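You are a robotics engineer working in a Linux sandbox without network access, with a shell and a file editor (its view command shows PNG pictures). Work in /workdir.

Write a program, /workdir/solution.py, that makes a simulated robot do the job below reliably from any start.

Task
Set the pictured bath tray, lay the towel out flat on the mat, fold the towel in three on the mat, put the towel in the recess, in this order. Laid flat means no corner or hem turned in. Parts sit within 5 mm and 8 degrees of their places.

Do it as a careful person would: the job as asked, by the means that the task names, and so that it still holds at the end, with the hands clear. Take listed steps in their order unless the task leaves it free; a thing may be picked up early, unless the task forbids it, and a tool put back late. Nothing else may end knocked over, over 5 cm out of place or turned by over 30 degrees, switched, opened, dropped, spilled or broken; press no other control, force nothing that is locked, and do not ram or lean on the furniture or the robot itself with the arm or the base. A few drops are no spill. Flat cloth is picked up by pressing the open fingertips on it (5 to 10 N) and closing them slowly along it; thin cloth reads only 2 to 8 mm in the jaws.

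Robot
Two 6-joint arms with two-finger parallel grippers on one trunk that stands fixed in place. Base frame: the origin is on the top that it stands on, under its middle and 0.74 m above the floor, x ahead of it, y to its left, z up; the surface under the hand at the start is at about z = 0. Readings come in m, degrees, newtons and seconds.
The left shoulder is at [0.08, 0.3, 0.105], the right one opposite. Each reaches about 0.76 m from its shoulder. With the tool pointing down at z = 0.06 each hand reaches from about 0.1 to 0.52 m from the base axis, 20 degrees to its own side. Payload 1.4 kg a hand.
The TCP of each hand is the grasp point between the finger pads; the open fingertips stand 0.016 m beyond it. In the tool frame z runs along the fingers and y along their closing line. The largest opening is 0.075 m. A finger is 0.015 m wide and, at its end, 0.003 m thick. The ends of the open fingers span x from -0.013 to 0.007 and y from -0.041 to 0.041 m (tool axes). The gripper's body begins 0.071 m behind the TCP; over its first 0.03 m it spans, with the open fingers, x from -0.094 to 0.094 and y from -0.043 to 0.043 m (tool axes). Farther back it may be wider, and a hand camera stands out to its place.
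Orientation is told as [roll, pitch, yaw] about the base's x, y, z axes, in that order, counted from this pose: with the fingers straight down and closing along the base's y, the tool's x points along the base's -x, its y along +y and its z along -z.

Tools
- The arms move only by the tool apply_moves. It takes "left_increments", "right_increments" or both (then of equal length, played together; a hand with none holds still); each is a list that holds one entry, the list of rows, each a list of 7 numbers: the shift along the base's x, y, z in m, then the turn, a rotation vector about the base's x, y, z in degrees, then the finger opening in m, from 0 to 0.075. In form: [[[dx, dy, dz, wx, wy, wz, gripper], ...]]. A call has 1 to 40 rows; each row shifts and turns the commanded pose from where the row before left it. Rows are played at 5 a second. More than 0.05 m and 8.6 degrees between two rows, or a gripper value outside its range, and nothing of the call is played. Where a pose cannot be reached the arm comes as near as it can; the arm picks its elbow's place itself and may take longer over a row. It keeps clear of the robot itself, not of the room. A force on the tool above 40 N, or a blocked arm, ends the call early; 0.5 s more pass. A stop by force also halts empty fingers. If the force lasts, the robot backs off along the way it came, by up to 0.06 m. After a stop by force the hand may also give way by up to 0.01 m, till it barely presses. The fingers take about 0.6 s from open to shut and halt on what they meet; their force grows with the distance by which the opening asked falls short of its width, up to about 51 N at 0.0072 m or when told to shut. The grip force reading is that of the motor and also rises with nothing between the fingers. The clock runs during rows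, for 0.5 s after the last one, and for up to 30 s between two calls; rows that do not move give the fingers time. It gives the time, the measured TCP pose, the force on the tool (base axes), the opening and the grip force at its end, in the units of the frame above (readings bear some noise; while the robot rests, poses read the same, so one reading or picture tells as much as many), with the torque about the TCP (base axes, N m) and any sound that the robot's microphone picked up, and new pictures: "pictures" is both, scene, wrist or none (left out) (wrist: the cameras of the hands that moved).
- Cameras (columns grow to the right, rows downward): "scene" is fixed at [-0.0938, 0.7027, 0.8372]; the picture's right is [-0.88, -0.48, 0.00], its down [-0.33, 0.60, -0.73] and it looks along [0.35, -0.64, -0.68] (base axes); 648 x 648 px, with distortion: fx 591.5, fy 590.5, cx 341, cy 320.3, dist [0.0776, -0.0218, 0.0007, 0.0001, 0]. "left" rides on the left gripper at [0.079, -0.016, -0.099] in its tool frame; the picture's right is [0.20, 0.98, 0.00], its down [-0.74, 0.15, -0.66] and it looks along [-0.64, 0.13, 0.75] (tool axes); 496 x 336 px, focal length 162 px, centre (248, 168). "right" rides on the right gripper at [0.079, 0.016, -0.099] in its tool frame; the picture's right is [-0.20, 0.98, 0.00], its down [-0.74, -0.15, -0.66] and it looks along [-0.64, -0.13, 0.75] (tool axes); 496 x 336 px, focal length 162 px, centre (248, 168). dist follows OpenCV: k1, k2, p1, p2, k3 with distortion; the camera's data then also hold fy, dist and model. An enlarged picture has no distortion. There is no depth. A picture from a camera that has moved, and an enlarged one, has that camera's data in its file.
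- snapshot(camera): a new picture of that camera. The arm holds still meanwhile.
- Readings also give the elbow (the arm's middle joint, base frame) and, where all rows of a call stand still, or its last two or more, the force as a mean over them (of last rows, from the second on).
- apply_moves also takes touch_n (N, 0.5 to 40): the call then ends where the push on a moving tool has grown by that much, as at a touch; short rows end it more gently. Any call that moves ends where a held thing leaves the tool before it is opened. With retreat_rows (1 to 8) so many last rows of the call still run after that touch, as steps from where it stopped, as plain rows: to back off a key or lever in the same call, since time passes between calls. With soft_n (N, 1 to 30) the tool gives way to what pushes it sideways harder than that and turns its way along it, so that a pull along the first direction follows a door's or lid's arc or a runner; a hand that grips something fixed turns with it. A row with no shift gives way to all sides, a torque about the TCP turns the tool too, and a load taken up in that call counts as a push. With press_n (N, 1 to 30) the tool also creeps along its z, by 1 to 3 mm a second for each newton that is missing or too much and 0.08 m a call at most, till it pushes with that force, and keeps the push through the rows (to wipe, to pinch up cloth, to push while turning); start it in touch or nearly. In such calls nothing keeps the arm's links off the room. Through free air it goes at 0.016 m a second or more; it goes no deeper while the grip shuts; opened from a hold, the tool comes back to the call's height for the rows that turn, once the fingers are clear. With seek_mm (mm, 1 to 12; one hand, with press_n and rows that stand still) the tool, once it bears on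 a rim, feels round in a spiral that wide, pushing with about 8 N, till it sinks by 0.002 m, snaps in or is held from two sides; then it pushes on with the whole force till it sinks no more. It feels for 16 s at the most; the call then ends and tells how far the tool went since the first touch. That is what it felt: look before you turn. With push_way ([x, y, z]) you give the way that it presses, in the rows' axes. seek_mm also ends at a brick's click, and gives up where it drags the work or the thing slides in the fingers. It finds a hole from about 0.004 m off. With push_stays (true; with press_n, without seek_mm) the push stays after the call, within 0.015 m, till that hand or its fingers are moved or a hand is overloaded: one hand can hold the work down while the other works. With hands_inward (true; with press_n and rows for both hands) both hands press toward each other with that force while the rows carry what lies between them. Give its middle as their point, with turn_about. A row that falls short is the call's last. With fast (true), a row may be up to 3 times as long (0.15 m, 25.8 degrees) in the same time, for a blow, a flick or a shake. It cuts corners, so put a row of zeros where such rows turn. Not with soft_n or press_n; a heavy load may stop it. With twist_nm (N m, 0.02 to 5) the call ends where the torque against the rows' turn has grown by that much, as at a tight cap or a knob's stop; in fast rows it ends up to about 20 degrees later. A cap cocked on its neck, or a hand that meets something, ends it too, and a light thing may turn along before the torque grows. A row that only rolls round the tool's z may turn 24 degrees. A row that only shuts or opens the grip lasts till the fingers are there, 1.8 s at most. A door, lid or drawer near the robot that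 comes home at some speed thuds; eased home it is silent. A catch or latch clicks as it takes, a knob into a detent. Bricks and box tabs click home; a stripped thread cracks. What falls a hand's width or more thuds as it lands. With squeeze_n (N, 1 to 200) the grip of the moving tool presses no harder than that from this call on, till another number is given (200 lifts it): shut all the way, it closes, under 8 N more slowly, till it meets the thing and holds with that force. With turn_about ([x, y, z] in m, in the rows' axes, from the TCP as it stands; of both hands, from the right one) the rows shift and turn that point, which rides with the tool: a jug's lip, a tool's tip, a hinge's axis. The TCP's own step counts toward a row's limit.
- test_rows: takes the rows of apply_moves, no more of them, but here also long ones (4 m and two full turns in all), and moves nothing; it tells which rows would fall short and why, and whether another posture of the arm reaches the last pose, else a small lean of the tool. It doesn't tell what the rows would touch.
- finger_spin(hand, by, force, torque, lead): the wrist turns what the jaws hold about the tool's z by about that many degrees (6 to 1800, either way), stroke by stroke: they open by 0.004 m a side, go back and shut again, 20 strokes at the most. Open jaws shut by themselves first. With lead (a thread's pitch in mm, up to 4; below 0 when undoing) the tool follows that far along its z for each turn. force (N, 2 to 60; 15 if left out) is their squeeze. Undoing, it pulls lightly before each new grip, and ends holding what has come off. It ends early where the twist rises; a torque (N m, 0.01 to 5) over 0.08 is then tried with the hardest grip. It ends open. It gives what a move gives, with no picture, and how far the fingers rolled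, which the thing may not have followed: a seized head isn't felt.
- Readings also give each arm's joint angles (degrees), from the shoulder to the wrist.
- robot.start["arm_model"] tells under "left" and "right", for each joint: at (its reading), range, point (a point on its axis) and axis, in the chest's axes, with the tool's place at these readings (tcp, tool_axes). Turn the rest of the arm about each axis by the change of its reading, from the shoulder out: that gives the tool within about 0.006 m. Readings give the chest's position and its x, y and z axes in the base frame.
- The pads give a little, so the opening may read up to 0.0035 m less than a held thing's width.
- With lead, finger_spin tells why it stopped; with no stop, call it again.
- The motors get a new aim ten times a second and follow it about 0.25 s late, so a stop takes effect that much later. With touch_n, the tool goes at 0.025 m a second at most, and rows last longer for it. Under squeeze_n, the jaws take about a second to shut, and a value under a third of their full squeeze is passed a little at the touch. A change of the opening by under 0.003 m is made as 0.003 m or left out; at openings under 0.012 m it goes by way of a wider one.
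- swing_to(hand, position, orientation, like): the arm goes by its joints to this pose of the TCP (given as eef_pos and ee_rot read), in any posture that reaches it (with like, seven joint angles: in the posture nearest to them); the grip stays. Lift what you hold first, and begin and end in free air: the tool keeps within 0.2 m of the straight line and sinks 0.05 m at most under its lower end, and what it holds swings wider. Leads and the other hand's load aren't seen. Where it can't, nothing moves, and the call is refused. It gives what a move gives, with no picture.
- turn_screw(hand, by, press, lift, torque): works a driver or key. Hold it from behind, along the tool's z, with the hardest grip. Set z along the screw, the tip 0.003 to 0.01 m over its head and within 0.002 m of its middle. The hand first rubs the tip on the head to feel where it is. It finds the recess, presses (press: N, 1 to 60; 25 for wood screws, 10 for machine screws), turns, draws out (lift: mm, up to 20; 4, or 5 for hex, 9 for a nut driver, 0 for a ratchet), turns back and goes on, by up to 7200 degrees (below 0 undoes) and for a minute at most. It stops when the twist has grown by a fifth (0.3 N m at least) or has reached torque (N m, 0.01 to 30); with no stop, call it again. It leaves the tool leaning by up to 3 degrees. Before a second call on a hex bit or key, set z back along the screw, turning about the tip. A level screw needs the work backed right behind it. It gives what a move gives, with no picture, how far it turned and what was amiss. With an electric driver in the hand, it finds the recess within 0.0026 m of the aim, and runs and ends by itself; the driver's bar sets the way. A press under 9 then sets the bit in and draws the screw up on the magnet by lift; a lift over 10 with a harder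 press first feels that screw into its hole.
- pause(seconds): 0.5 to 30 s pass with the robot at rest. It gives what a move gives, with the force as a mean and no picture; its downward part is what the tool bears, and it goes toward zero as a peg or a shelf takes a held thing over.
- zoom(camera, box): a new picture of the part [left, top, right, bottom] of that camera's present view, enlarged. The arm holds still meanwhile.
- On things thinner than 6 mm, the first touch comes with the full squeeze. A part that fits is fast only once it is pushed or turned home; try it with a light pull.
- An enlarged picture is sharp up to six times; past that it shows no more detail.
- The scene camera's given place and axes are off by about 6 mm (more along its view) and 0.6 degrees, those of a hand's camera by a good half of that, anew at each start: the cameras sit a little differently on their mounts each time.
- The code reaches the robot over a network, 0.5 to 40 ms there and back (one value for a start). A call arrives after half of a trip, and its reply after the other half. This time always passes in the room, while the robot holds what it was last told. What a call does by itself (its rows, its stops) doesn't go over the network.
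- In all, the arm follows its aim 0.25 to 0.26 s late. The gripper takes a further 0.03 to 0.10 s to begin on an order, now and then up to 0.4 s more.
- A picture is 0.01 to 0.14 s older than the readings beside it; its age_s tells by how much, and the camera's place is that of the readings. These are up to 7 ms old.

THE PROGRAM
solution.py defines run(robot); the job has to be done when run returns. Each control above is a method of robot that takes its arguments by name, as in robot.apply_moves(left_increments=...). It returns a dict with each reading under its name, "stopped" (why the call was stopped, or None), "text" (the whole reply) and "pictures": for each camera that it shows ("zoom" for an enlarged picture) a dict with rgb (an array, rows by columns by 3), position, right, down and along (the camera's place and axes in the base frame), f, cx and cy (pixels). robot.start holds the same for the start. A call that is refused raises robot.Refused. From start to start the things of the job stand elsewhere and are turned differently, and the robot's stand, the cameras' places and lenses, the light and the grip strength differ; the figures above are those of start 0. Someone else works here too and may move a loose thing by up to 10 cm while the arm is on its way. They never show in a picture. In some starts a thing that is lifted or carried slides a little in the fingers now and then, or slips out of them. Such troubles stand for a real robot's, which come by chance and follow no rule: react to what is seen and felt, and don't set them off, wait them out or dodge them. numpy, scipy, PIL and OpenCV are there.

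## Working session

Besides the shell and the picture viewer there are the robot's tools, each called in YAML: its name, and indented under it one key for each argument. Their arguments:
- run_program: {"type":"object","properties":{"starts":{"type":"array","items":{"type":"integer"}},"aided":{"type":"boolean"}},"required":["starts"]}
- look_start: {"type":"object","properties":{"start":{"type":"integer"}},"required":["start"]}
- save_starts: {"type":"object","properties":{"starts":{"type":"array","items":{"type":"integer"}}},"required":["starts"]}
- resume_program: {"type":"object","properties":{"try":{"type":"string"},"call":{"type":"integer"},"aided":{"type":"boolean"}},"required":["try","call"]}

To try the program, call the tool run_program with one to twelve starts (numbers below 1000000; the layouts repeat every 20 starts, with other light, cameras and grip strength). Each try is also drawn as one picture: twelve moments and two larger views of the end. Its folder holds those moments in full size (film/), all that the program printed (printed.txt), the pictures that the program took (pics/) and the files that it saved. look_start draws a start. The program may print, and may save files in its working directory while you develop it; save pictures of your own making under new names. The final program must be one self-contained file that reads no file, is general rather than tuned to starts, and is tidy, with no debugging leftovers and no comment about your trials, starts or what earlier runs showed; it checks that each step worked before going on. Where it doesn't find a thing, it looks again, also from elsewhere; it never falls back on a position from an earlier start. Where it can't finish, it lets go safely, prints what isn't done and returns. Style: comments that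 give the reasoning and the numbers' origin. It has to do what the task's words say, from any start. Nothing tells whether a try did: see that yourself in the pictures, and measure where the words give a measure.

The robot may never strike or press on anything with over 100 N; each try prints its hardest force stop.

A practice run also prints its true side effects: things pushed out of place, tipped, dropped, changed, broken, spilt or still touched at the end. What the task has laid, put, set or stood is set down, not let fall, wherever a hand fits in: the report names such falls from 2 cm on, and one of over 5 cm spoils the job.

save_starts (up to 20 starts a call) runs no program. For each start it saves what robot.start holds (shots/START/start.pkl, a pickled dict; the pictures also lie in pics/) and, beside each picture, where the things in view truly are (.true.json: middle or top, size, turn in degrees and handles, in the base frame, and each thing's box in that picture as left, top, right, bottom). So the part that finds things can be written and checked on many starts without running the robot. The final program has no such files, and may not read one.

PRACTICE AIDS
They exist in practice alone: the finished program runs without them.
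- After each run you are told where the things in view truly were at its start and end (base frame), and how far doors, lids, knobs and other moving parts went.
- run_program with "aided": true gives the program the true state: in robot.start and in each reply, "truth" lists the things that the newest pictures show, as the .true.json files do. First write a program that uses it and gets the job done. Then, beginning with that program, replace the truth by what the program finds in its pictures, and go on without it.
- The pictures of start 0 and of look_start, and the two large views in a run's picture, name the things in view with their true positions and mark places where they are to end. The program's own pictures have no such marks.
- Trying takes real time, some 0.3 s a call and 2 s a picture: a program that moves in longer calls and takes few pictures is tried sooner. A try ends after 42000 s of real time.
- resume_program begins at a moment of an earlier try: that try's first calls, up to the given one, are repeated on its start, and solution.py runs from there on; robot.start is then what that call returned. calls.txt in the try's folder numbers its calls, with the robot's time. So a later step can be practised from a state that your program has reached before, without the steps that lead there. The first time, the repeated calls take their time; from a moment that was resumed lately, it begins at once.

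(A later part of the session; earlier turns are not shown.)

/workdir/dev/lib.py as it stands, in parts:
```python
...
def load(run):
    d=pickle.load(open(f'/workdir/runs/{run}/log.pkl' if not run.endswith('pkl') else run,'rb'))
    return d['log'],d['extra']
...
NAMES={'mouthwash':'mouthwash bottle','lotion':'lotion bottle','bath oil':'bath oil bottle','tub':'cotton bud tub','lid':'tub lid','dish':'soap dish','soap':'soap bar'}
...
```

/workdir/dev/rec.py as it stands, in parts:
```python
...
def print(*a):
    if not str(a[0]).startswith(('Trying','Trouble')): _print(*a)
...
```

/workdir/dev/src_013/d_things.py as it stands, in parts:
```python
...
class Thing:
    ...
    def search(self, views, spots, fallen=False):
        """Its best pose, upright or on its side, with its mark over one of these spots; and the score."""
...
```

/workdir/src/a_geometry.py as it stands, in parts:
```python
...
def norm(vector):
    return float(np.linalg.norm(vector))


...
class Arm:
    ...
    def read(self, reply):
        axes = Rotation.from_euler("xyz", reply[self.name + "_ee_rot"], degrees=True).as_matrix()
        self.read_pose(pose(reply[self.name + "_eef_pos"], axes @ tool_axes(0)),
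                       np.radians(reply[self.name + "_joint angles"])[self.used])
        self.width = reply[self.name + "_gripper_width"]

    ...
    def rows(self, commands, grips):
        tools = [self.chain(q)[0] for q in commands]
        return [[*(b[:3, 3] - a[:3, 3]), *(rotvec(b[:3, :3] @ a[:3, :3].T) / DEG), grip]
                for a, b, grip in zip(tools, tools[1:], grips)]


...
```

```bash
cd /workdir; cat src/c_motion.py
```

```text
# ---------------------------------------------------------------- keeping clear

class Room:
    """What the arms must keep clear of."""

    def __init__(self, survey):
        self.survey = survey
        self.things = {}  # the tray's parts by name, as far as they have been found
        self.strangers = np.zeros((0, 4))  # balls round whatever else stands about

    def clearance(self, balls, but=()):
        """The least gap between the balls and the room, leaving out the things named."""
        points, tray = balls[:, :3], self.survey.tray
        local = apply(inverse(tray), points)
        # The scene camera's post rises between the arms.
        gaps = [card_clearance(points, tray), WALL_X - local[:, 0],
                np.hypot(np.maximum(points[:, 0] - 0.05, 0), points[:, 1]) - 0.05]
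        if "table" not in but:
            gaps.append(points[:, 2])
        if "tray" not in but:
            in_recess = (RECESS_HALF - abs(local[:, :2] - [0, RECESS_Y])).min(axis=1)
            gaps.append(np.maximum(solid_distance(abs(local) - np.r_[TRAY_HALF, TRAY_TOP]), in_recess))
        least = (np.min(gaps, axis=0) - balls[:, 3]).min()
        low = balls[points[:, 2] - balls[:, 3] < 0.14]
        if len(low):
            reach = low[:, :3].min(axis=0) - 0.11, low[:, :3].max(axis=0) + 0.11
            for name, thing in self.things.items():
                if name not in but and (thing.middle > reach[0]).all() and (thing.middle < reach[1]).all():
                    least = min(least, (thing.distance(low[:, :3]) - low[:, 3]).min())
            strangers = self.strangers[((self.strangers[:, :3] > reach[0]) & (self.strangers[:, :3] < reach[1])).all(axis=1)]
            if len(strangers):
                least = min(least, ball_gaps(low, strangers).min())
        return float(least)

    def note_strangers(self, views, spots):
        """Put balls round whatever else stands on these spots: what looks colourful from every side.

        White caps and labels pass for table, so such a thing counts as tall as a bottle
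        unless two pictures show bare table through the air above it."""
        tray = self.survey.tray
        known = [thing.corners() for thing in self.things.values()]
        known += [apply(tray, box_corners(*np.outer(TRAY_HALF, (-1, 1)), (0, TRAY_TOP))), apply(tray, CARD)]
        local = apply(inverse(tray), spots)
        free = (inside_rectangle(spots, self.survey.places[:3], TRAY_HALF) < -0.01) & (local[:, 1] < 0)
        spots = spots[free & (card_clearance(spots, tray) > 0.03)]
        points = spots + np.multiply.outer([0.01, 0.055], UP)[:, None]
        witnesses, plain = 0, 0
        for view in (view.without(known) for view in views):
            pixels = view.project(points)
            behind = apply(inverse(tray), view.on_plane(pixels, 0.0))
            shown = view.shows(pixels) & (view.depth(points) > 0.03) & (behind[..., 0] < WALL_X - 0.02)
            colourful = cv2.dilate(view.looks(like_clutter) * (view.hidden < 0.1), np.ones((5, 5)))
            witnesses, plain = witnesses + shown, plain + (shown & (view.sample(pixels, colourful) < 0.3))
        # What was noted earlier stays only where these pictures don't show the place.
        seen = witnesses[0] >= 2
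        stale = cdist(self.strangers[:, :2], spots[seen, :2]).min(axis=1, initial=1) < 0.005
        taken = seen & (plain[0] == 0)
        for thing in self.things.values():
            taken &= thing.distance(points[0]) > 0.012
            stale |= thing.distance(self.strangers[:, :3] * [1, 1, 0]) < 0.012
        self.strangers = self.strangers[~stale]
        for chosen, heights in ((taken, [0.008]), (taken & (plain[1] < 2), [0.03, 0.055, 0.078])):
            cells, counts = np.unique(np.round(spots[chosen, :2] / 0.012), axis=0, return_counts=True)
            balls = [[*(0.012 * cell), height, 0.013] for cell in cells[counts > 2] for height in heights]
            self.strangers = np.vstack([self.strangers, *balls])

    def follow_tray(self, before):
        """What stands on the tray goes with it."""
        change = self.survey.tray @ inverse(before)
        for thing in self.things.values():
            if (abs(apply(inverse(before), thing.middle)[:2]) < TRAY_HALF).all():
                thing.frame = change @ thing.frame


# ---------------------------------------------------------------- moving and looking

def paced(curves, step=0.035, turn=5.5 * DEG):
    """Paths of equal length along curves {arm: share -> posture}, easing in and out.

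    The default steps leave room under a row's limits (0.05 m, 8.6 degrees) for the joints' lag."""
    def posture(curve, share):
        q = curve(share)
        if q is None:
            raise Trouble("a pose on the way is out of reach")
        return q

    shares, costs = np.linspace(0, 1, 13), np.full(12, 1e-6)
    for arm, curve in curves.items():
        tools = [arm.chain(posture(curve, share))[0] for share in shares]
        costs = np.maximum(costs, [max(norm(b[:3, 3] - a[:3, 3]) / step, norm(rotvec(b[:3, :3] @ a[:3, :3].T)) / turn)
                                   for a, b in zip(tools, tools[1:])])
    count = math.ceil(costs.sum() + (1.5 if costs.sum() > 0.3 else 0))
    rows = np.arange(count) + 0.5
    speeds = np.minimum(1, np.minimum(rows / 1.2, (count - rows) / 1.8))
    shares = np.interp(np.cumsum(speeds) / speeds.sum(), np.r_[0, np.cumsum(costs)] / costs.sum(), shares)
    return {arm: [posture(curve, share) for share in shares] for arm, curve in curves.items()}


def straight(arm, goal, start=None):
    """The curve that takes the hand along a straight line."""
    start = arm.hand() if start is None else start
    return lambda share: arm.solve(between(start, goal, share), margin=0.0)


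def tips_at(place, axes):
    """The pose with the middle of the fingertips at this place."""
    return pose(place - TIP * axes[:, 2], axes)


def tips_of(tool):
    return apply(tool, [0, 0, TIP])


def bearing_edge(tilt):
    """The point of the fingertips (tool frame) that bears on a level top; a lean brings their edge down."""
    return np.array([0.006 * np.clip(tilt / (14 * DEG), -1, 1), 0, TIP])


def leaning(arm, tool, strict=False):
    """The posture for a pose, with the fingers leant about their tips as little as reach needs:
    outward when far or high, inward when close to the arm's foot.

    If no lean leaves the usual room, it gives the one that leaves most, or None when strict."""
    tips = tips_of(tool)

    @functools.cache
    def leant(angle):  # 1 degree of a joint counts as 2 mm
        q = arm.solve(tips_at(tips, rot(angle * level(arm.bearing(tips) - 90 * DEG)) @ tool[:3, :3]), 0.0)
        return (-math.inf, q) if q is None else (min(arm.own_gap(q, PINCH), 0.115 * arm.leeway(q)), q)

    angles = np.radians(sorted(range(-48, 84, 6), key=abs))
    angle = next((angle for angle in angles if leant(angle)[0] > 0), None)
    if angle is None and strict:
        return None
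    if angle is None:
        angle = max(angles, key=lambda angle: leant(angle)[0])
    for step in np.radians([3, 1.5, 0.75, 0.4, 0.2]) if angle else ():
        angle = max((angle - step, angle, angle + step), key=lambda angle: (min(leant(angle)[0], 0), -abs(angle)))
    return leant(angle)[1]


def through(arm, poses):
    """The curve on which the fingertips go straight from each pose to the next."""
    def posture(share):
        k = min(int(share * (len(poses) - 1)), len(poses) - 2)
        part, (a, b) = share * (len(poses) - 1) - k, poses[k:k + 2]
        return leaning(arm, tips_at(tips_of(a) + part * (tips_of(b) - tips_of(a)), between(a, b, part)[:3, :3]))
    return posture


def by_joints(start, goal):
    return lambda share: start + share * (goal - start)


def persistent(move):
    """A move that is cut short is planned anew from where it ended, with the command then better known."""
    @functools.wraps(move)
    def repeated(*arguments, **options):
        for _ in range(2):
            with contextlib.suppress(CutShort):
                return move(*arguments, **options)
        return move(*arguments, **options)
    return repeated


class Rig:
    """Both arms with their cameras, and what is known of the room."""

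    def __init__(self, robot):
        self.robot = robot
        self.arms = self.left, self.right = [Arm(name, robot.start) for name in ("left", "right")]
        self.survey = self.room = None
        self.casts = {arm: [] for arm in self.arms}
        self.lookouts = {arm: self.list_lookouts(arm) for arm in self.arms}

    def other(self, arm):
        return self.left if arm is self.right else self.right

    def call(self, control, **arguments):
        try:
            return getattr(self.robot, control)(**arguments)
        except self.robot.Refused as refusal:
            raise Trouble(f"the robot refused {control}: {refusal}") from refusal

    def move(self, paths, grips=None, rest=0, **options):
        """Run paths {arm: postures}, with openings {arm: one a row}, and then so many rows of rest."""
        grips = {arm: list((grips or {}).get(arm, [arm.grip])) for arm in paths}
        count = max(len(rows) for rows in [*paths.values(), *grips.values()]) + rest
        commands = {arm: arm.aims(path) for arm, path in paths.items()}
        for arm in paths:
            commands[arm] += commands[arm][-1:] * (count + 1 - len(commands[arm]))
            grips[arm] += grips[arm][-1:] * (count - len(grips[arm]))
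        row = 0
        while row < count:  # halve the rows that reversing joints have made too long
            steps = np.array([arm.rows(commands[arm][row:row + 2], [0])[0] for arm in paths])
            if max(np.linalg.norm(steps[:, :3], axis=1) / 0.049) < 1 > max(np.linalg.norm(steps[:, 3:6], axis=1) / 8.4):
                row += 1
                continue
            for arm in paths:
                commands[arm].insert(row + 1, (commands[arm][row] + commands[arm][row + 1]) / 2)
                grips[arm].insert(row, grips[arm][row])
            count += 1
        for first in range(0, count, 40):
            rows = {arm: arm.rows(commands[arm][first:first + 41], grips[arm][first:first + 40]) for arm in paths}
            before = {arm: arm.q for arm in paths}
            reply = self.call("apply_moves", **options,
                              **{arm.name + "_increments": [np.array(rows[arm]).tolist()] for arm in paths})
            for arm in self.arms:
                arm.read(reply)
            # A pose that the robot cannot take ends the call without counting as a stop.
            short = any(float(way) > 0.003 for way in re.findall(r"short by ([\d.]+) m", reply["text"]))
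            for arm in paths:
                arm.grip = rows[arm][-1][6]
                known = not (reply["stopped"] or short or "press_n" in options)
                arm.anchor(before[arm], commands[arm][first:first + 41] if known else None)
                if short and re.search(arm.name + r" hand out of reach[^\n]*would meet", reply["text"]):
                    arm.margin = min(arm.margin + 0.005, 0.015)
                if arm.q[2] < 18 * DEG:
                    self.unbend(arm)
            if reply["stopped"]:
                raise Trouble(f"a move was {reply['stopped']}")
            if short:
                note('CUT', re.findall(r"(\w+) hand out of reach[^\n]*?\((row[^\n]*?m) and", reply["text"]))
                raise CutShort("a move was cut short")

    def unbend(self, arm):
        """Rows are poses, and a nearly straight arm may answer them by bending its elbow the wrong way."""
        q = leaning(arm, arm.hand())
        if q is not None:
            tool, like = arm.chain(q)[0], np.zeros(7)
            like[arm.used] = q / DEG
            angles = Rotation.from_matrix(tool[:3, :3] @ tool_axes(0).T).as_euler("xyz", degrees=True)
            arm.read(self.call("swing_to", hand=arm.name, position=tool[:3, 3].tolist(),
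                               orientation=angles.tolist(), like=like.tolist()))
            arm.command = q
            note('UNBEND', arm.name, arm.q / DEG, q / DEG)

    def set_grip(self, widths, rest=0, **options):
        self.move({arm: [] for arm in widths}, {arm: [width] for arm, width in widths.items()}, rest, **options)

    @persistent
    def slide(self, goals, step=0.035, rest=0):
        """Take the hands {arm: pose} there along straight lines."""
        self.move(paced({arm: straight(arm, goal) for arm, goal in goals.items()}, step), rest=rest)

    def sweep(self, keys, step=0.03, grips=None):
        """Take the fingertips through poses {arm: [pose, ...]}, leaning the hands as reach needs."""
        lead = next(iter(keys))
        way = np.array([tips_of(tool) for tool in (lead.hand(), *keys[lead])])

        @persistent
        def go_on(legs=np.linalg.norm(np.diff(way, axis=0), axis=1)):
            ranges = np.linalg.norm(way - tips_of(lead.hand()), axis=1)
            passed = np.argmin(ranges[:-1] + ranges[1:] - legs)  # it is on the leg that needs no detour
            self.move(paced({arm: through(arm, [arm.hand(), *poses[passed:]]) for arm, poses in keys.items()}, step), grips)

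        go_on()

    def settle(self, goals, within=0.001):
        """Work off what friction has left of the way to the poses."""
        for _ in range(3):
            off = {arm: arm.solve(goal, margin=0.0) for arm, goal in goals.items()
                   if norm(arm.hand()[:3, 3] - goal[:3, 3]) > within}
            off = {arm: by_joints(arm.q, q) for arm, q in off.items() if q is not None}
            if off:
                with contextlib.suppress(CutShort):
                    self.move(paced(off), rest=1)

    def gap(self, arm, q, width=None, load=(), beside=None, near=()):
        """The arm's clearance in a posture, also from its own foot and the other arm.

        `load` are points that ride with the tool, `beside` is the other arm's posture, and
        `near` names what fingers and load are meant to come close to."""
        tool, other, links = arm.hand(q), self.other(arm), arm.links_as_balls(q)
        width = arm.width if width is None else width
        fingers = as_balls(apply(tool, np.vstack([fingers_skin(width), *load])))
        body = np.vstack([as_balls(apply(tool, BODY_SKIN)), links])
        to_other = ball_gaps(np.vstack([fingers, body]), other.bulk(other.q if beside is None else beside)).min()
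        # The guard keeps the arms up to 20 mm farther apart than these balls do.
        return min(self.room.clearance(fingers, near), self.room.clearance(body), arm.own_gap(q, width),
                   to_other - 0.022 - arm.margin)

    def route(self, arm, goal, **options):
        """Postures to pass on the way to a goal, and the least clearance on that way."""
        def raised(q, lift, angle):  # leaning the upper arm back raises the hand and draws it in
            return leaning(arm, shifted(arm.hand(q), lift * UP)) if lift else q - [0, angle * DEG, 0, 0, 0, 0]

        def usable(q):  # with the wrist over the foot, the least error in a pose swings the whole arm round
            return q is not None and arm.solve(arm.hand(q)) is not None and (arm.chain(q)[1][4] - arm.foot) @ level(q[0]) > 0.1

        def consider(vias):
            stops, gaps = [arm.q, *filter(usable, vias), goal], []
            for a, b in zip(stops, stops[1:]):
                for share in np.linspace(0, 1, 2 + int(abs(b - a).max() / (4 * DEG))):
                    gaps.append(self.gap(arm, a + share * (b - a), **options))
                    if gaps[-1] <= best[1]:
                        return best
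            return stops, min(gaps)

        # Near its ends a way cannot be clearer than the ends themselves.
        at_ends, best = min(self.gap(arm, q, **options) for q in (arm.q, goal)), (None, -math.inf)
        for lift, up, down in ((0, 0, 0), (0, 0, 12), (0, 12, 0), (0, 15, 15), (0.06, 1, 1), (0, 30, 30),
                               (0.12, 1, 1), (0, 45, 45)):
            if best[1] < min(0.025, at_ends - 0.003):
                best = consider([raised(q, lift, angle) for q, angle in ((arm.q, up), (goal, down)) if angle])
        # Where the way leads round something rather than over it, its stops are varied at random.
        for shake in np.random.default_rng(0).normal(0, 9 * DEG, (120, 2, 6)):
            if best[1] < min(0.012, at_ends - 0.003):
                vias = best[0][1:-1] or [(arm.q + goal) / 2]
                best = consider([via + step for via, step in zip(vias, shake)])
        return best[0], best[1] - min(0.0, at_ends)

    @persistent
    def travel(self, arm, goal, grip=None, rest=0, **options):
        """Go to a posture through free air."""
        stops, least = self.route(arm, goal, width=max(arm.width, grip or 0), **options)
        if least < -0.003:
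            raise Trouble(f"the {arm.name} arm has no clear way")
        path = [q for a, b in zip(stops, stops[1:]) for q in paced({arm: by_joints(a, b)})[arm]]
        # The fingers wait till the hand has left whatever it stood over.
        self.move({arm: path}, None if grip is None else {arm: [arm.grip] * (len(path) // 2) + [grip] * 3}, rest)

    @persistent
    def travel_together(self, goals, grip=None):
        """Take one or both arms to postures {arm: goal}, at once where that way is clear."""
        if len(goals) == 2:
            paths = paced({arm: by_joints(arm.q, goal) for arm, goal in goals.items()})
            if all(self.gap(arm, q, FULL_OPEN, beside=beside) > 0.015
                   for arm in goals for q, beside in zip(paths[arm], paths[self.other(arm)])):
                return self.move(paths, None if grip is None else {arm: [grip] for arm in goals})
        for arm in sorted(goals, key=lambda arm: -self.route(arm, goals[arm])[1]):
            self.travel(arm, goals[arm], grip)

    def view(self, arm, picture):
        """A hand camera's picture, with both arms masked out."""
        view = View(picture, arm.camera(), self.casts[arm])
        for solid in hand_solids(arm.width):
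            view.hide(apply(arm.hand(), solid))
        other = self.other(arm)
        view.hide_balls(np.vstack([other.bulk(other.q), arm.links_as_balls(arm.q)[6:], other.base, arm.base]))
        return view

    def look(self, arm, covers=()):
        """A picture from where the hand is; if it shows tray or mat, it also feeds the calibration.

        `covers` are convex solids that may hide these, besides the room's things and the towel."""
        picture = self.call("snapshot", camera=arm.name)["pictures"][arm.name]
        arm.read_pose(camera_pose(picture) @ inverse(arm.mount), arm.q)  # the arm may have crept on
        view = self.view(arm, picture)
        if self.survey:
            clear = view.without([*covers, *(thing.corners() for thing in self.room.things.values())])
            clear.hidden[cv2.dilate(view.looks(like_towel), np.ones((5, 5))) > 0.5] = 1
            before = self.survey.tray
            view.frame, view.fitted = self.survey.locate(clear, arm, arm.q)
            self.room.follow_tray(before)
        return view

    def look_closer(self, arm, view, points):
        """An enlargement of the part of the last picture that holds these points."""
        pixels = view.project(points)
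        low, high = pixels.min(axis=0), pixels.max(axis=0)
        size = view.size * np.clip(((high - low) / view.size).max(), 1 / 5, 1)
        corner = np.clip((low + high - size) / 2, 0, view.size - size)
        reply = self.call("zoom", camera=arm.name, box=[int(edge) for edge in (*corner, *(corner + size))])
        return self.view(arm, reply["pictures"]["zoom"]).at(view.frame)

    @staticmethod
    def list_lookouts(arm):
        """Postures with the hand above everything on the table, and their cameras' poses."""
        grid = itertools.product([0], (-25, -10, 5, 20, 35, 50), (40, 58, 76, 94, 112), (30, 55, 80),
                                 (40, 65, 90, 115, 140), (-110, -75, -40, 0, 40, 75, 110))
        postures = np.radians(list(grid))
        tools = np.array([arm.chain(q)[0] for q in postures])
        cameras = tools @ arm.mount
        keep = (np.minimum(tools[:, 2, 3], cameras[:, 2, 3]) > 0.145) & (cameras[:, 2, 2] < -0.3)
        return postures[keep], cameras[keep]

    def lookout(self, arm, points, distance, elevation, earlier=()):
        """The posture that best shows the points: from about this distance and elevation,
        from other sides than the earlier views, and without a long way to go."""
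        postures, cameras = self.lookouts[arm]
        blank = View({"rgb": np.zeros((336, 496, 3)), "f": 162, "cx": 248, "cy": 168}, arm.mount)
        for solid in hand_solids(AJAR):
            blank.hide(solid, 0.008)
        blank = blank.at(np.eye(4))
        options, scores = [], []
        for swing in arm.bearing(points.mean(axis=0)) + np.radians(np.arange(-60, 61, 15)):
            frames = pose(arm.foot, rot(swing * UP)) @ pose(-arm.foot) @ cameras
            sights = points - frames[:, None, :3, 3]
            ranges = np.linalg.norm(sights, axis=2)
            pixels = blank.project(sights @ frames[:, :3, :3])
            shown = blank.shows(pixels) * above(np.minimum(pixels, blank.size - pixels).min(axis=2), 14, 8)
            worth = shown * np.exp(-((np.arcsin(-sights[..., 2] / ranges) - elevation) / (35 * DEG)) ** 2
                                   - (np.log(ranges / distance) / 0.8) ** 2)
            novelty = 1.0
            for view in earlier:
                old = (points - view.eye) / np.linalg.norm(points - view.eye, axis=1, keepdims=True)
                parallax = np.linalg.norm(sights / ranges[..., None] - old, axis=2)
                novelty = np.where(view.shows(view.project(points)), 0.6 * np.minimum(novelty, parallax / 0.6 + 0.05), novelty)
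            options.append(postures + [arm.signs[0] * swing, 0, 0, 0, 0, 0])
            scores.append((worth * novelty).mean(axis=1) * shown.mean(axis=1)
                          * np.exp(-0.12 * abs(options[-1] - arm.q).max(axis=1)))
        options, scores, other = np.vstack(options), np.concatenate(scores), self.other(arm)
        best = (0.0, None)
        for k in np.argsort(-scores)[:400]:
            if scores[k] <= best[0]:
                break
            if self.gap(arm, options[k], FULL_OPEN) > 0.035:
                rays = points + np.linspace(0.1, 1, 12)[:, None, None] * (arm.camera(options[k])[:3, 3] - points)
                blocked = (card_clearance(rays, self.survey.tray) < 0).any(axis=0)
                arms = np.vstack([other.bulk(other.q), arm.links_as_balls(options[k])[6:]])
                blocked |= (ball_gaps(as_balls(rays.reshape(-1, 3)), arms) < 0.005).reshape(12, len(points), -1).any(axis=(0, 2))
                score = scores[k] * (1 - blocked.mean()) ** 3
                if score > best[0] and self.route(arm, options[k])[1] > -0.002:
                    best = (score, k)
        if best[1] is None:
            raise Trouble(f"the {arm.name} arm has no place to look from")
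        return options[best[1]]

    def look_at(self, arm, points, distance, elevation, earlier=()):
        self.travel(arm, self.lookout(arm, points, distance, elevation, earlier), AJAR, rest=1)
        return self.look(arm)


# The cameras look down from 0.47 m in these postures (degrees), with the hands above the card.
OVERVIEW = {"left": (12, -10, 76, 80, 65, 110), "right": (45, -10, 76, 80, 115, -110)}


def find_workplace(rig):
    """Find tray and mat, and calibrate both arms against them."""
    rig.move(paced({arm: by_joints(arm.q, arm.q - np.radians([0, 25, 0, 0, 0, 0])) for arm in rig.arms}))
    views = []
    for outward_turn in (0, 30, 60):
        goals = {arm: np.radians(OVERVIEW[arm.name]) - [outward_turn * DEG, 0, 0, 0, 0, 0] for arm in rig.arms}
        rig.move(paced({arm: by_joints(arm.q, q) for arm, q in goals.items()}), rest=1)
        scene = rig.call("snapshot", camera="scene")["pictures"]["scene"]
        views += [View(scene, camera_pose(scene))] + [rig.look(arm) for arm in rig.arms]
        tray = find_rectangle(views, like_wood, TRAY_HALF, TRAY_TOP)
        mat = find_rectangle(views, like_mat, np.full(2, MAT_HALF), 0.0)
        if tray is None or mat is None:
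            continue
        survey = Survey(rig.arms, tray, mat)
        if any([survey.locate(view.at(arm.camera()), arm, arm.q)[1] for arm, view in zip(rig.arms, views[-2:])]):
            rig.survey, rig.room = survey, Room(survey)
            return
    raise Trouble("tray and mat were not found")


def calibrate(rig, arm, points):
    """Look at points on tray or mat from three sides in working postures."""
    views = []
    for _ in range(6):
        views.append(rig.look_at(arm, points, 0.22, 55 * DEG, views))
        if sum(view.fitted for view in views) == 3:
            return
    raise Trouble(f"the {arm.name} camera does not recognise tray or mat")
```

```bash
cd /workdir; cat src/a_geometry.py
```

```text
import collections
import contextlib
import copy
import functools
import itertools
import math
import re

import cv2
import numpy as np
from scipy import ndimage
from scipy.optimize import differential_evolution
from scipy.spatial.distance import cdist
from scipy.spatial.transform import Rotation

# Lengths are in metres and angles in radians unless a name or comment says degrees.
# A pose is a 4x4 matrix in the base frame.
DEG = math.pi / 180
UP = np.array([0.0, 0.0, 1.0])
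FULL_OPEN = 0.075
PINCH = 0.034  # the opening from which the fingers gather a ridge of cloth
AJAR = 0.014  # nearly shut fingers hide least from the camera; below 0.012 they move slowly
TIP = 0.016  # the fingertips stand this far beyond the TCP


class Trouble(Exception):
    """A step could not be done; the text says which."""


class CutShort(Trouble):
    """The robot could not follow a move to its end, though nothing was in the way."""


def excused():
    """For steps of a recovery, which has to go on whether or not they work."""
    return contextlib.suppress(Trouble)


# ---------------------------------------------------------------- geometry

def rot(vector):
    return cv2.Rodrigues(np.asarray(vector, float))[0]


def rotvec(matrix):
    return Rotation.from_matrix(matrix).as_rotvec()


def pose(place, axes=None):
    result = np.eye(4)
    result[:3, 3] = place
    if axes is not None:
        result[:3, :3] = axes
    return result


def flat_pose(x, y, yaw, z=0.0):
    return pose([x, y, z], rot(yaw * UP))


def apply(frame, points):
    return np.asarray(points, float) @ frame[:3, :3].T + frame[:3, 3]


def inverse(frame):
    return pose(-frame[:3, :3].T @ frame[:3, 3], frame[:3, :3].T)


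def nudged(frame, step):
    """The pose shifted by step[:3] and turned about its own origin by step[3:] (base axes)."""
    return pose(frame[:3, 3] + step[:3], rot(step[3:]) @ frame[:3, :3])


def shifted(frame, shift):
    return pose(frame[:3, 3] + shift, frame[:3, :3])


def between(start, end, share):
    turn = rotvec(end[:3, :3] @ start[:3, :3].T)
    return nudged(start, share * np.r_[end[:3, 3] - start[:3, 3], turn])


def norm(vector):
    return float(np.linalg.norm(vector))


def unit(vector):
    return np.asarray(vector, float) / max(norm(vector), 1e-12)


def heading(vector):
    return math.atan2(vector[1], vector[0])


def level(angle):
    return np.array([math.cos(angle), math.sin(angle), 0.0])


def wrap(angle, period=2 * math.pi):
    return (angle + period / 2) % period - period / 2


def tool_axes(yaw, tilt=0.0, toward=None):
    """Fingers down, turned by yaw, then leant by tilt so that they point toward a heading."""
    toward = yaw if toward is None else toward
    return rot(tilt * level(toward - 90 * DEG)) @ rot(yaw * UP) @ np.diag([-1.0, 1.0, -1.0])


def box_corners(xs, ys, zs):
    return np.array(list(itertools.product(xs, ys, zs)), float)


def solid_distance(gaps):
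    """Signed distance to a solid from the gaps to its pairs of faces (last axis)."""
    return np.linalg.norm(np.maximum(gaps, 0), axis=-1) + np.minimum(gaps.max(axis=-1), 0)


def hand_solids(width):
    """Convex parts of the hand in the tool frame: two wedge fingers and the body.

    Tip and body sizes are from the robot's description, the wedges from its pictures."""
    wedge = np.vstack([box_corners((-0.008, 0.007), (0, 0.003), (TIP,)),
                       box_corners((-0.085, 0.007), (0, 0.022), (-0.062, -0.075))])
    fingers = [(wedge + [0, width / 2, 0]) * [1, side, 1] for side in (-1, 1)]
    return fingers + [box_corners((-0.09, -0.003), (-0.043, 0.043), (-0.064, -0.1))]


# Points about 1 cm apart on these solids: on a finger whose inner face is y = 0, and on the body.
FINGER_SKIN = np.array([(x, y, TIP - 0.078 * share) for share in np.linspace(0, 1, 9)
                        for x in np.linspace(-0.008 - 0.077 * share, 0.007, 2 + round(7 * share))
                        for y in (0, 0.003 + 0.019 * share)])
BODY_SKIN = box_corners(np.linspace(-0.09, -0.003, 7), np.linspace(-0.043, 0.043, 7), (-0.064, -0.095))


def fingers_skin(width):
    finger = FINGER_SKIN + [0, width / 2, 0]
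    return np.vstack([finger, finger * [1, -1, 1]])


def as_balls(points):
    return np.column_stack([points, np.zeros(len(points))])


def ball_gaps(balls, others):
    return cdist(balls[:, :3], others[:, :3]) - others[:, 3] - balls[:, 3:]


# ---------------------------------------------------------------- the arm

class Arm:
    """One arm: base yaw, three pitches, wrist yaw and roll.

    Joint vectors are motor angles. `error` holds what the calibration has learnt of how the
    real arm differs from them, so `hand` and `solve` deal in true poses."""

    # With these motor angles the upper arm stands upright and the tool points along +x.
    STRAIGHT = np.radians([0, 0, 90, 0, 90, 0])
    AXES = np.array([[0, 0, 1], [0, 1, 0], [0, 1, 0], [0, 1, 0], [0, 0, 1], [1, 0, 0]], float)
    # One sigma of the unknowns: joint zeros (the description's 2 to 6 degrees), sag per N m
    # of four joints, the camera's seat (shift, turn) and the arm's foot (shift, lean).
    ERROR_SIGMA = np.r_[[2.5 * DEG] * 6, np.radians([0.3, 0.3, 1.0, 1.0]),
                        [0.0035] * 3, [0.4 * DEG] * 3, [0.0015] * 3, [0.2 * DEG] * 2]

    def __init__(self, name, start):
        self.name = name
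        model = start["arm_model"][name]
        self.used = [i for i, axis in enumerate(model["axis"]) if any(axis)]
        self.limits = np.radians(model["range"])[self.used]
        frame, points, axes = pose(start["chest position"]), [], []
        for i, angle in zip(self.used, self.STRAIGHT):
            axis, point = unit(model["axis"][i]), np.array(model["point"][i])
            points.append(apply(frame, point))
            axes.append(frame[:3, :3] @ axis)
            turn = rot(axis * (angle - model["at"][i] * DEG))
            frame = frame @ pose(point - turn @ point, turn)
        self.signs = np.sign(np.sum(np.array(axes) * self.AXES, axis=1))
        points[4] = points[5] = np.array([points[4][0], points[0][1], points[5][2]])  # where both axes cross
        self.foot = points[0]
        self.base = np.array([[*self.foot[:2], z, 0.052] for z in (0.03, 0.1)])  # as balls
        self.plate = np.array([[self.foot[0], self.foot[1] + y, z, 0.035]
                               for y in np.linspace(-0.08, 0.08, 7) for z in (0.015, 0.048)])
        self.links = np.diff(points + [apply(frame, model["tcp"])], axis=0) * [1, 0, 1]
        self.error = np.zeros(len(self.ERROR_SIGMA))
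        self.margin = 0.0  # extra room from the robot's own parts, once its guard has stopped the arm
        # Friction stops each joint about this far short of its command.
        self.lag = np.radians([0.28, 0.68, 0.83, 0.5, 0.38, 0.6])
        self.read(start)
        self.command = self.q.copy()
        self.grip = min(self.width, FULL_OPEN)
        self.mount = inverse(self.chain(self.q)[0]) @ camera_pose(start["pictures"][name])

    def read(self, reply):
        axes = Rotation.from_euler("xyz", reply[self.name + "_ee_rot"], degrees=True).as_matrix()
        self.read_pose(pose(reply[self.name + "_eef_pos"], axes @ tool_axes(0)),
                       np.radians(reply[self.name + "_joint angles"])[self.used])
        self.width = reply[self.name + "_gripper_width"]

    def read_pose(self, tool, rough):
        """Poses are read ten times finer than the joints, so the angles are taken from them."""
        fine = self.unchain(tool)
        self.q = fine if fine is not None and np.abs(fine - rough).max() < 2 * DEG else rough

    def chain(self, q):
        """Tool pose, joint points and joint axes of a perfect arm."""
        axes, place, points, hinges = np.eye(3), self.foot, [], []
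        for axis, link, sign, angle in zip(self.AXES, self.links, self.signs, q - self.STRAIGHT):
            points.append(place)
            hinges.append(sign * axes @ axis)
            axes = axes @ rot(axis * sign * angle)
            place = place + axes @ link
        tool = axes @ np.array([[0, 0, 1.0], [0, 1, 0], [-1, 0, 0]])
        return pose(place, tool), np.array(points), np.array(hinges)

    def unchain(self, tool):
        """The inverse of `chain` with the elbow up, or None."""
        wrist = apply(tool, [self.links[5][2], 0, -self.links[5][0]]) - self.foot
        swing = heading(wrist)
        along, across, up = rot(-swing * UP) @ tool[:3, 2]
        pitch, yaw = math.atan2(-up, along), math.asin(np.clip(across, -1, 1))
        r = math.hypot(*wrist[:2]) - self.links[0][0] - self.links[3][0] * math.cos(pitch)
        z = wrist[2] - self.links[0][2] + self.links[3][0] * math.sin(pitch)
        upper, fore = norm(self.links[1]), norm(self.links[2])
        cosine = (r * r + z * z - upper * upper - fore * fore) / (2 * upper * fore)
        if abs(cosine) > 1:
            return None
        bend = math.acos(cosine)
        shoulder = math.atan2(r, z) - math.atan2(fore * math.sin(bend), upper + fore * cosine)
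        elbow = bend - math.atan2(self.links[2][0], self.links[2][2])
        closing = (rot(swing * UP) @ rot([0, pitch, 0]) @ rot(yaw * UP)).T @ tool[:3, 1]
        angles = [swing, shoulder, elbow, wrap(pitch - shoulder - elbow), yaw,
                  math.atan2(closing[2], closing[1])]
        return self.STRAIGHT + self.signs * angles

    def load(self, q):
        """Rough gravity torque (N m) on the three pitches and the wrist yaw; sag grows with it."""
        _, shoulder, elbow, wrist, yaw, _ = (q - self.STRAIGHT) * self.signs
        pitch = shoulder + elbow + wrist
        hand = 1.5 * math.cos(pitch) * math.cos(yaw)
        fore = hand + 5.0 * math.cos(shoulder + elbow - 0.24)
        return np.array([fore + 8.3 * math.sin(shoulder), fore, hand,
                         -self.signs[4] * math.sin(pitch) * math.sin(yaw)])

    def slip(self, q):
        """True joint angles less the motors' angles."""
        return self.error[:6] + np.r_[0, self.error[6:10] * self.load(q), 0]

    def stand(self):
        """Shift and lean of the whole arm about its foot."""
        lean = rot(np.r_[self.error[19:21], 0])
        return pose(self.foot + self.error[16:19] - lean @ self.foot, lean)

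    def hand(self, q=None):
        q = self.q if q is None else q
        return self.stand() @ self.chain(q + self.slip(q))[0]

    def camera(self, q=None):
        return self.hand(q) @ nudged(self.mount, self.error[10:16])

    def camera_slopes(self, q):
        """How the camera shifts and turns with each entry of `error`."""
        tool, points, hinges = self.chain(q + self.slip(q))
        eye = apply(tool, self.mount[:3, 3])
        joints = np.vstack([np.cross(hinges, eye - points).T, hinges.T])
        lean = np.vstack([np.cross(np.eye(3)[:2], eye - self.foot).T, np.eye(3)[:, :2]])
        return np.hstack([joints, joints[:, 1:5] * self.load(q), np.kron(np.eye(2), tool[:3, :3]),
                          np.eye(6)[:, :3], lean])

    def solve(self, tool, margin=2.5 * DEG):
        """Motor angles that put the real hand at this pose, or None."""
        true = self.unchain(inverse(self.stand()) @ tool)
        if true is None:
            return None
        q = true - self.slip(true - self.slip(true))
        # A nearly straight elbow (14 degrees) makes the joints race, so it counts as a limit.
        inside = (q > self.limits[:, 0] + margin).all() and (q < self.limits[:, 1] - margin).all()
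        return q if inside and q[2] > 28 * DEG else None

    def bearing(self, place):
        return heading(np.asarray(place[:2]) - self.foot[:2])

    def links_as_balls(self, q):
        """Balls (x, y, z, radius) round the camera with its stalk, the motors and the links."""
        tool, joints, hinges = self.chain(q + self.slip(q))
        eye = self.mount[:3, 3]
        local = [[*(eye + [0.003, 0, -0.004]), 0.019], [*(eye * [0.65, 1, 1.08]), 0.012],
                 [*(eye * [0.3, 1, 1.08]), 0.012], [-0.044, 0, -0.125, 0.04]]
        balls = [[*apply(tool, ball[:3]), ball[3]] for ball in local]
        balls += [[*joints[4], 0.04], [*(joints[4] + 0.06 * self.signs[4] * hinges[4]), 0.037]]
        for a, b in zip(joints[1:3], joints[2:4]):
            balls += [[*(a + share * (b - a)), 0.048] for share in (0.25, 0.5, 0.75, 1)]
        return np.array(balls)

    def own_gap(self, q, width):
        """How far the hand is from being stopped at its own foot or upper arm by the robot's guard.

        The guard goes by the motors' angles. These balls fit what `test_rows` tells of it to about 8 mm."""
        tool, (foot, shoulder, elbow, *_), _ = self.chain(q)
        hand = np.vstack([as_balls(apply(tool, np.vstack([fingers_skin(width), BODY_SKIN]))),
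                          [*apply(tool, self.mount[:3, 3] + [0.005, 0, -0.053]), 0.016],
                          [*apply(tool, [-0.044, 0, -0.125]), 0.055]])
        own = [[*(foot + (shoulder - foot) * [1.45, 1.45, 0.9]), 0.039]]
        own += [[*(shoulder + share * (elbow - shoulder)), 0.053] for share in np.linspace(0.2, 1, 9)]
        return ball_gaps(hand, np.vstack([self.plate, own])).min() - 0.003 - self.margin

    def leeway(self, q):
        """How far the joints are from where the arm's errors would bring them to their ends.

        A nearly straight elbow magnifies these errors, so it gets much more room."""
        return min((np.minimum(q - self.limits[:, 0], self.limits[:, 1] - q) - 5 * DEG).min(), (q[2] - 42 * DEG) / 3)

    def bulk(self, q):
        """The whole arm as a few balls."""
        hand = apply(self.hand(q), [[-0.005, 0, -0.01], [-0.045, 0, -0.075]])
        return np.vstack([np.column_stack([hand, [0.045, 0.068]]), self.links_as_balls(q)])

    def aims(self, path):
        """Commands for a path of postures: each joint is sent past its aim by its friction's lag."""
        place, commands = self.q, [self.command]
        for q in path:
            moves = abs(q - place) > 0.06 * DEG
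            commands.append(np.where(moves, q + self.lag * np.sign(q - place), commands[-1]))
            place = np.where(moves, q, place)
        return commands

    def anchor(self, before, commands):
        """Infer the standing command from where the joints came to rest, as it cannot be read.

        A joint that was last sent one way lags on that side; without known commands (after
        a stop or a press) its own movement tells the side."""
        if commands is None:
            side = np.where(abs(self.q - before) > 0.15 * DEG, np.sign(self.q - before), 0)
        else:
            side = np.zeros(6)
            for step in np.diff(commands, axis=0):
                side = np.where(step != 0, np.sign(step), side)
        self.command = self.q + np.where(side != 0, side * self.lag, np.clip(self.command - before, -self.lag, self.lag))

    def rows(self, commands, grips):
        tools = [self.chain(q)[0] for q in commands]
        return [[*(b[:3, 3] - a[:3, 3]), *(rotvec(b[:3, :3] @ a[:3, :3].T) / DEG), grip]
                for a, b, grip in zip(tools, tools[1:], grips)]


def camera_pose(picture):
    u, _, v = np.linalg.svd(np.array([picture["right"], picture["down"], picture["along"]]).T)
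    return pose(picture["position"], u @ v)
```

```bash
cd /workdir; for s in 21 36 31 37 30; do echo == $s; grep -n "left the tool" runs/021_start$s/notes.txt | cut -c1-140; done; echo; echo all runs; grep -c "left the tool" runs/0*/notes.txt | grep -v ":0" ; sed -n 1,200p runs/021_start36/printed.txt | cut -c1-200 | head -50; cat dev/rec.py; cat dev/e8.py; cat dev/build.py
```

```text
== 21
81:[219 263s] TROUBLE a move was stopped in row 8 (right hand): the held thing left the tool; the commanded pose is now the measured one
== 36
33:[87 129s] TROUBLE a move was stopped in row 7 (right hand): the held thing left the tool; the commanded pose is now the measured one
== 31
77:[200 237s] TROUBLE a move was stopped in row 12 (right hand): the held thing left the tool; the commanded pose is now the measured one
== 37
113:[286 305s] TROUBLE a move was stopped in row 3 (right hand): the held thing left the tool; the commanded pose is now the measured one
== 30
135:[380 488s] TROUBLE a move was stopped in row 4 (right hand): the held thing left the tool; the commanded pose is now the measured one

all runs
runs/008_start1/notes.txt:1
runs/008_start11/notes.txt:1
runs/008_start6/notes.txt:1
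runs/008_start7/notes.txt:1
runs/011_start3/notes.txt:1
runs/012_start5/notes.txt:3
runs/012_start6/notes.txt:1
runs/012_start8/notes.txt:2
runs/012_start9/notes.txt:1
runs/013_start14/notes.txt:2
runs/013_start16/notes.txt:1
runs/013_start17/notes.txt:1
runs/021_start21/notes.txt:1
runs/021_start30/notes.txt:1
runs/021_start31/notes.txt:1
runs/021_start36/notes.txt:1
runs/021_start37/notes.txt:1
time up
1301
# ---------------- dev harness
import pickle,time,traceback
np.set_printoptions(precision=3,suppress=True,linewidth=170)
LOG=[];TRUTH={};NOTES=[];T0=time.time();CLOCK=[0.0]
class Rec:
    def __init__(s,r):
        s.r=r;s.start=r.start;s.Refused=r.Refused;s.n=0
        s.keep('start',{},r.start)
    def keep(s,name,kw,rep):
        for t in rep.get('truth') or []: TRUTH[t['name']]=dict(t,seen=len(LOG))
        CLOCK[0]=rep.get('time_s',CLOCK[0])
        d={k:v for k,v in rep.items() if k!='pictures'}
        d['pictures']={c:dict(p,rgb=cv2.imencode('.jpg',np.asarray(p['rgb'])[...,::-1],[cv2.IMWRITE_JPEG_QUALITY,96,cv2.IMWRITE_JPEG_SAMPLING_FACTOR,cv2.IMWRITE_JPEG_SAMPLING_FACTOR_444])[1].tobytes()) for c,p in (rep.get('pictures') or {}).items()}
        LOG.append((name,kw,d,time.time()-T0))
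    def __getattr__(s,name):
        def call(**kw):
            if CLOCK[0]>CAP[0]: raise TimeUp()
            rep=getattr(s.r,name)(**kw);s.keep(name,kw,rep);return rep
        return call
def note(*a):
    line=f'[{len(LOG)-1} {CLOCK[0]:.0f}s] '+' '.join(str(x) for x in a);NOTES.append(line)
def save_log(extra=None):
    pickle.dump(dict(log=LOG,extra=extra),open('log.pkl','wb'));open('notes.txt','w').write('\n'.join(NOTES)+'\n')
def layout(robot):
    p=np.r_[robot.start['left_eef_pos'],robot.start['right_eef_pos'],robot.start['pictures']['scene']['position']]
    return int(np.argmin(np.abs(np.array(KEYS)-p).sum(axis=1)))
NAMES={'mouthwash':'mouthwash bottle','lotion':'lotion bottle','bath oil':'bath oil bottle','tub':'cotton bud tub','lid':'tub lid','dish':'soap dish','soap':'soap bar'}
def to_survey(rig):
    rec=TRUTH['recess'];return rig.survey.tray@inverse(flat_pose(rec['top'][0],rec['top'][1],(rec['yaw']+90)*DEG)@pose([0,-RECESS_Y,0]))
def err(rig,thing,frame):
    t=TRUTH.get(NAMES[thing.name])
    if not t or 'recess' not in TRUTH: return '?'
    e=(apply(frame,thing.height/2*UP)-apply(to_survey(rig),t['centre']))*1000
    return f"err({e[0]:.0f},{e[1]:.0f},{e[2]:.0f}) tilt {math.acos(min(1,frame[2,2]))/DEG:.0f}/{t['tilt']}"+('' if thing.round else f" yaw {wrap(heading(frame[:3,0])-heading(to_survey(rig)[:3,0])-t['yaw']*DEG,math.pi)/DEG:.0f}")+(f" old{len(LOG)-1-t['seen']}" if len(LOG)-1-t['seen']>2 else '')
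FOLD=dict(off=.008,less=.06,z=.022,top=.065,bias=(.003,-.007),low=(.012,.014),wipe=.02,tolerances=(.012,.014,.018))
CAP=[1300]
class TimeUp(BaseException): pass
_print=print
def print(*a):
    if not str(a[0]).startswith(('Trying','Trouble')): _print(*a)
CARRY=dict(inset=.012,opening=.045,slope=12,z=.012)
def towel_truth(rig):
    t=TRUTH.get('towel')
    if not t or 'recess' not in TRUTH: return ''
    return f"| open {t['lies_open']} top {t['top_z']} "+' '.join('(%.0f,%.0f,%.0f)'%tuple(c*1000) for c in apply(to_survey(rig),t['own_corners']))
def state(rig,t):
    r=LOG[-1][2]
    note(t,*[f"{a.name[0]}: tip{(tips_of(a.hand())*1000).round()} F{r.get(a.name+'_ft_force')} w{a.width}" for a in rig.arms if a.grip<.07 and a.grip!=AJAR])
def peek(rig,tag):
    p=rig.robot.start['pictures']['scene'];v=View(p,camera_pose(p));c=sum(tips_of(a.hand()) for a in rig.arms)/2;c[2]/=2
    u=v.project(c);h=min(324,max(54,.24*p['f']/v.depth(c)));u=np.clip(u,h,648-h)
    rig.robot.zoom(camera='scene',box=[int(u[0]-h),int(u[1]-h),int(u[0]+h),int(u[1]+h)]);note('PEEK',tag)
    if tag in('folded','opened','lifted'):
        a=rig.right;rig.look_closer(a,View(rig.robot.start['pictures'][a.name],a.camera()),tips_of(a.hand())+.06*BALL)
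job=run
def run(robot):
    lay=layout(robot);robot=Rec(robot);note(lay)
    try: job(robot)
    except TimeUp: print('time up')
    except Exception: note(traceback.format_exc());print(traceback.format_exc()[-200:])
    print(round(CLOCK[0]))
    save_log()
import sys,glob,pickle,numpy as np
src=''.join(open(f).read() for f in sorted(glob.glob('/workdir/src/*.py'))).rstrip()+'\n'
if len(sys.argv)>1:
    K=[]
    for i in range(20):
        s=pickle.load(open(f'/workdir/shots/{i}/start.pkl','rb'));K.append(np.r_[s['left_eef_pos'],s['right_eef_pos'],s['pictures']['scene']['position']].round(3).tolist())
    src+=f'KEYS={K}\n'+open('/workdir/dev/rec.py').read()+''.join(open(f).read() for f in sys.argv[1:])
open('/workdir/solution.py','w').write(src);compile(src,'s','exec');print(len(src.split('\n')),'lines')
```

View /workdir/runs/021_start36/film.png

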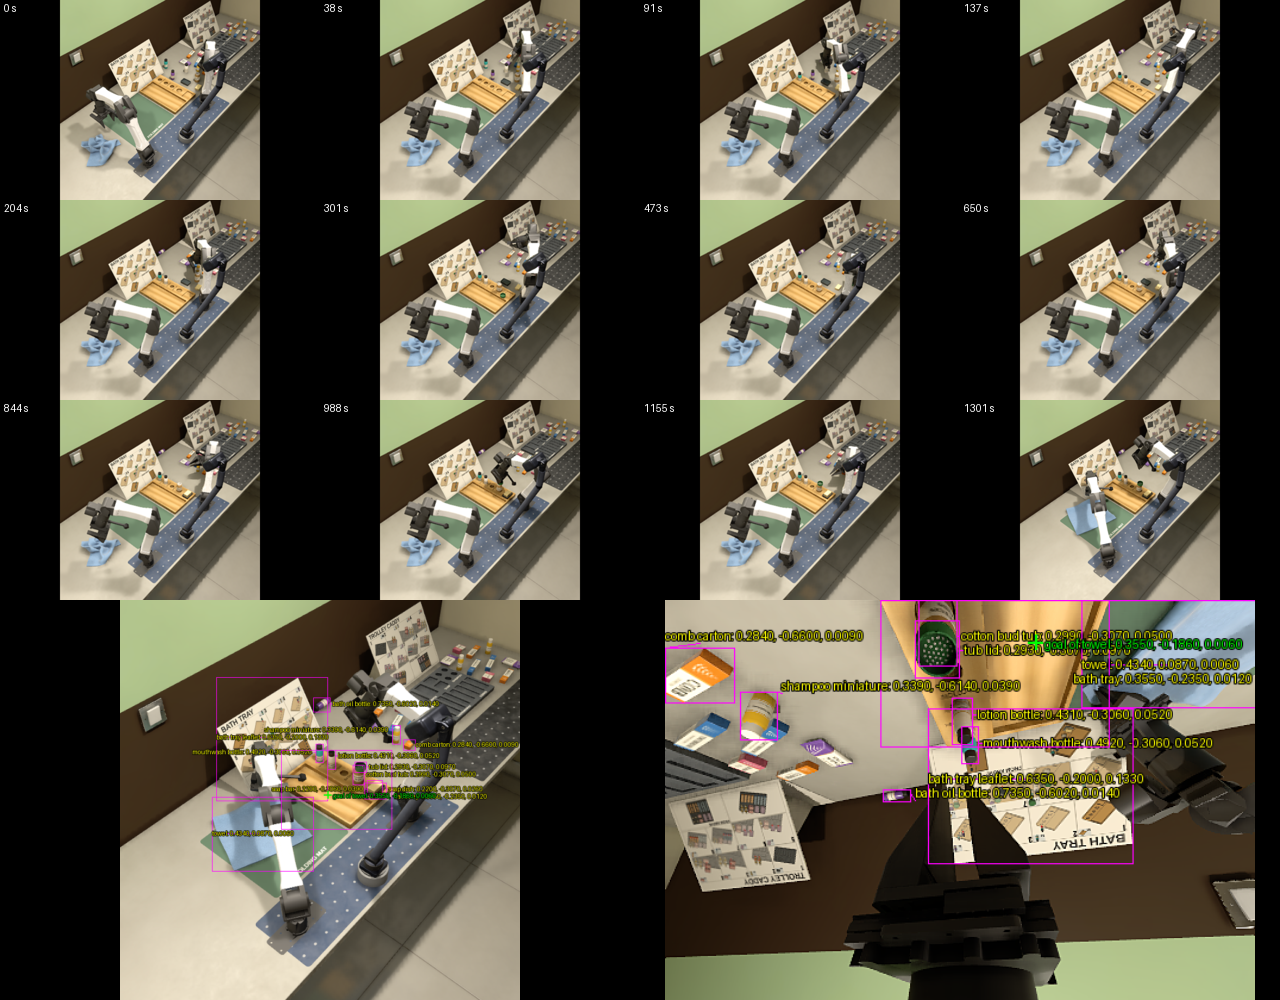

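```bash
cd /workdir/dev; cat > t80.py <<'E'
from lib import *
import re
for f in sorted(glob.glob('/workdir/runs/0*/notes.txt')):
    run=f.split('/')[-2];txt=open(f).read()
    if 'left the tool' not in txt: continue
    try: log,_=load(run)
    except Exception as e: print(run,'no log');continue
    for k,(name,kw,rep,w) in enumerate(log):
        if rep.get('stopped') and 'left the tool' in rep['stopped']:
            hand='right' if 'right hand' in rep['stopped'] else 'left'
            row=int(re.search(r'row (\d+)',rep['stopped'])[1]);rows=np.array(kw[hand+'_increments'][0])
            prev=next(r for _,_,r,_ in log[k-1::-1] if 'left_ee_rot' in r)
            lines=[l for l in txt.split('\n') if l and int(l[1:].split()[0])<k and 'pick plan' in l] if txt[0]=='[' else []
            nm=re.search(r'pick plan (\D+)',lines[-1])[1].strip() if lines else '?'
            after=[t for _,_,r,_ in log[k:k+12] for t in r.get('truth') or [] if t['name']==NAMES.get(nm)]
            g=max(j for j in range(k) if 'squeeze_n' in log[j][1]) if any('squeeze_n' in log[j][1] for j in range(k)) else k
            print(run,k,nm,'row',row,'/',len(rows),'since grip %.1fs'%(rep['time_s']-log[g][2]['time_s']),'from',np.round(prev[hand+'_eef_pos'],3),'at',np.round(rep[hand+'_eef_pos'],3),'v %.2f'%(norm(rows[min(row,len(rows))-1,:3])*5),'w',prev[hand+'_gripper_width'],'->',[(t['centre'],t['tilt']) for t in after[:1]+after[-1:]])
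E
python3 t80.py 2>&1 | cut -c1-260
```

```text
Traceback (most recent call last):
  File "/workdir/dev/t80.py", line 13, in <module>
    lines=[l for l in txt.split('\n') if l and int(l[1:].split()[0])<k and 'pick plan' in l] if txt[0]=='[' else []
                                               ~~~^^^^^^^^^^^^^^^^^^
ValueError: invalid literal for int() with base 10: 'File'
```

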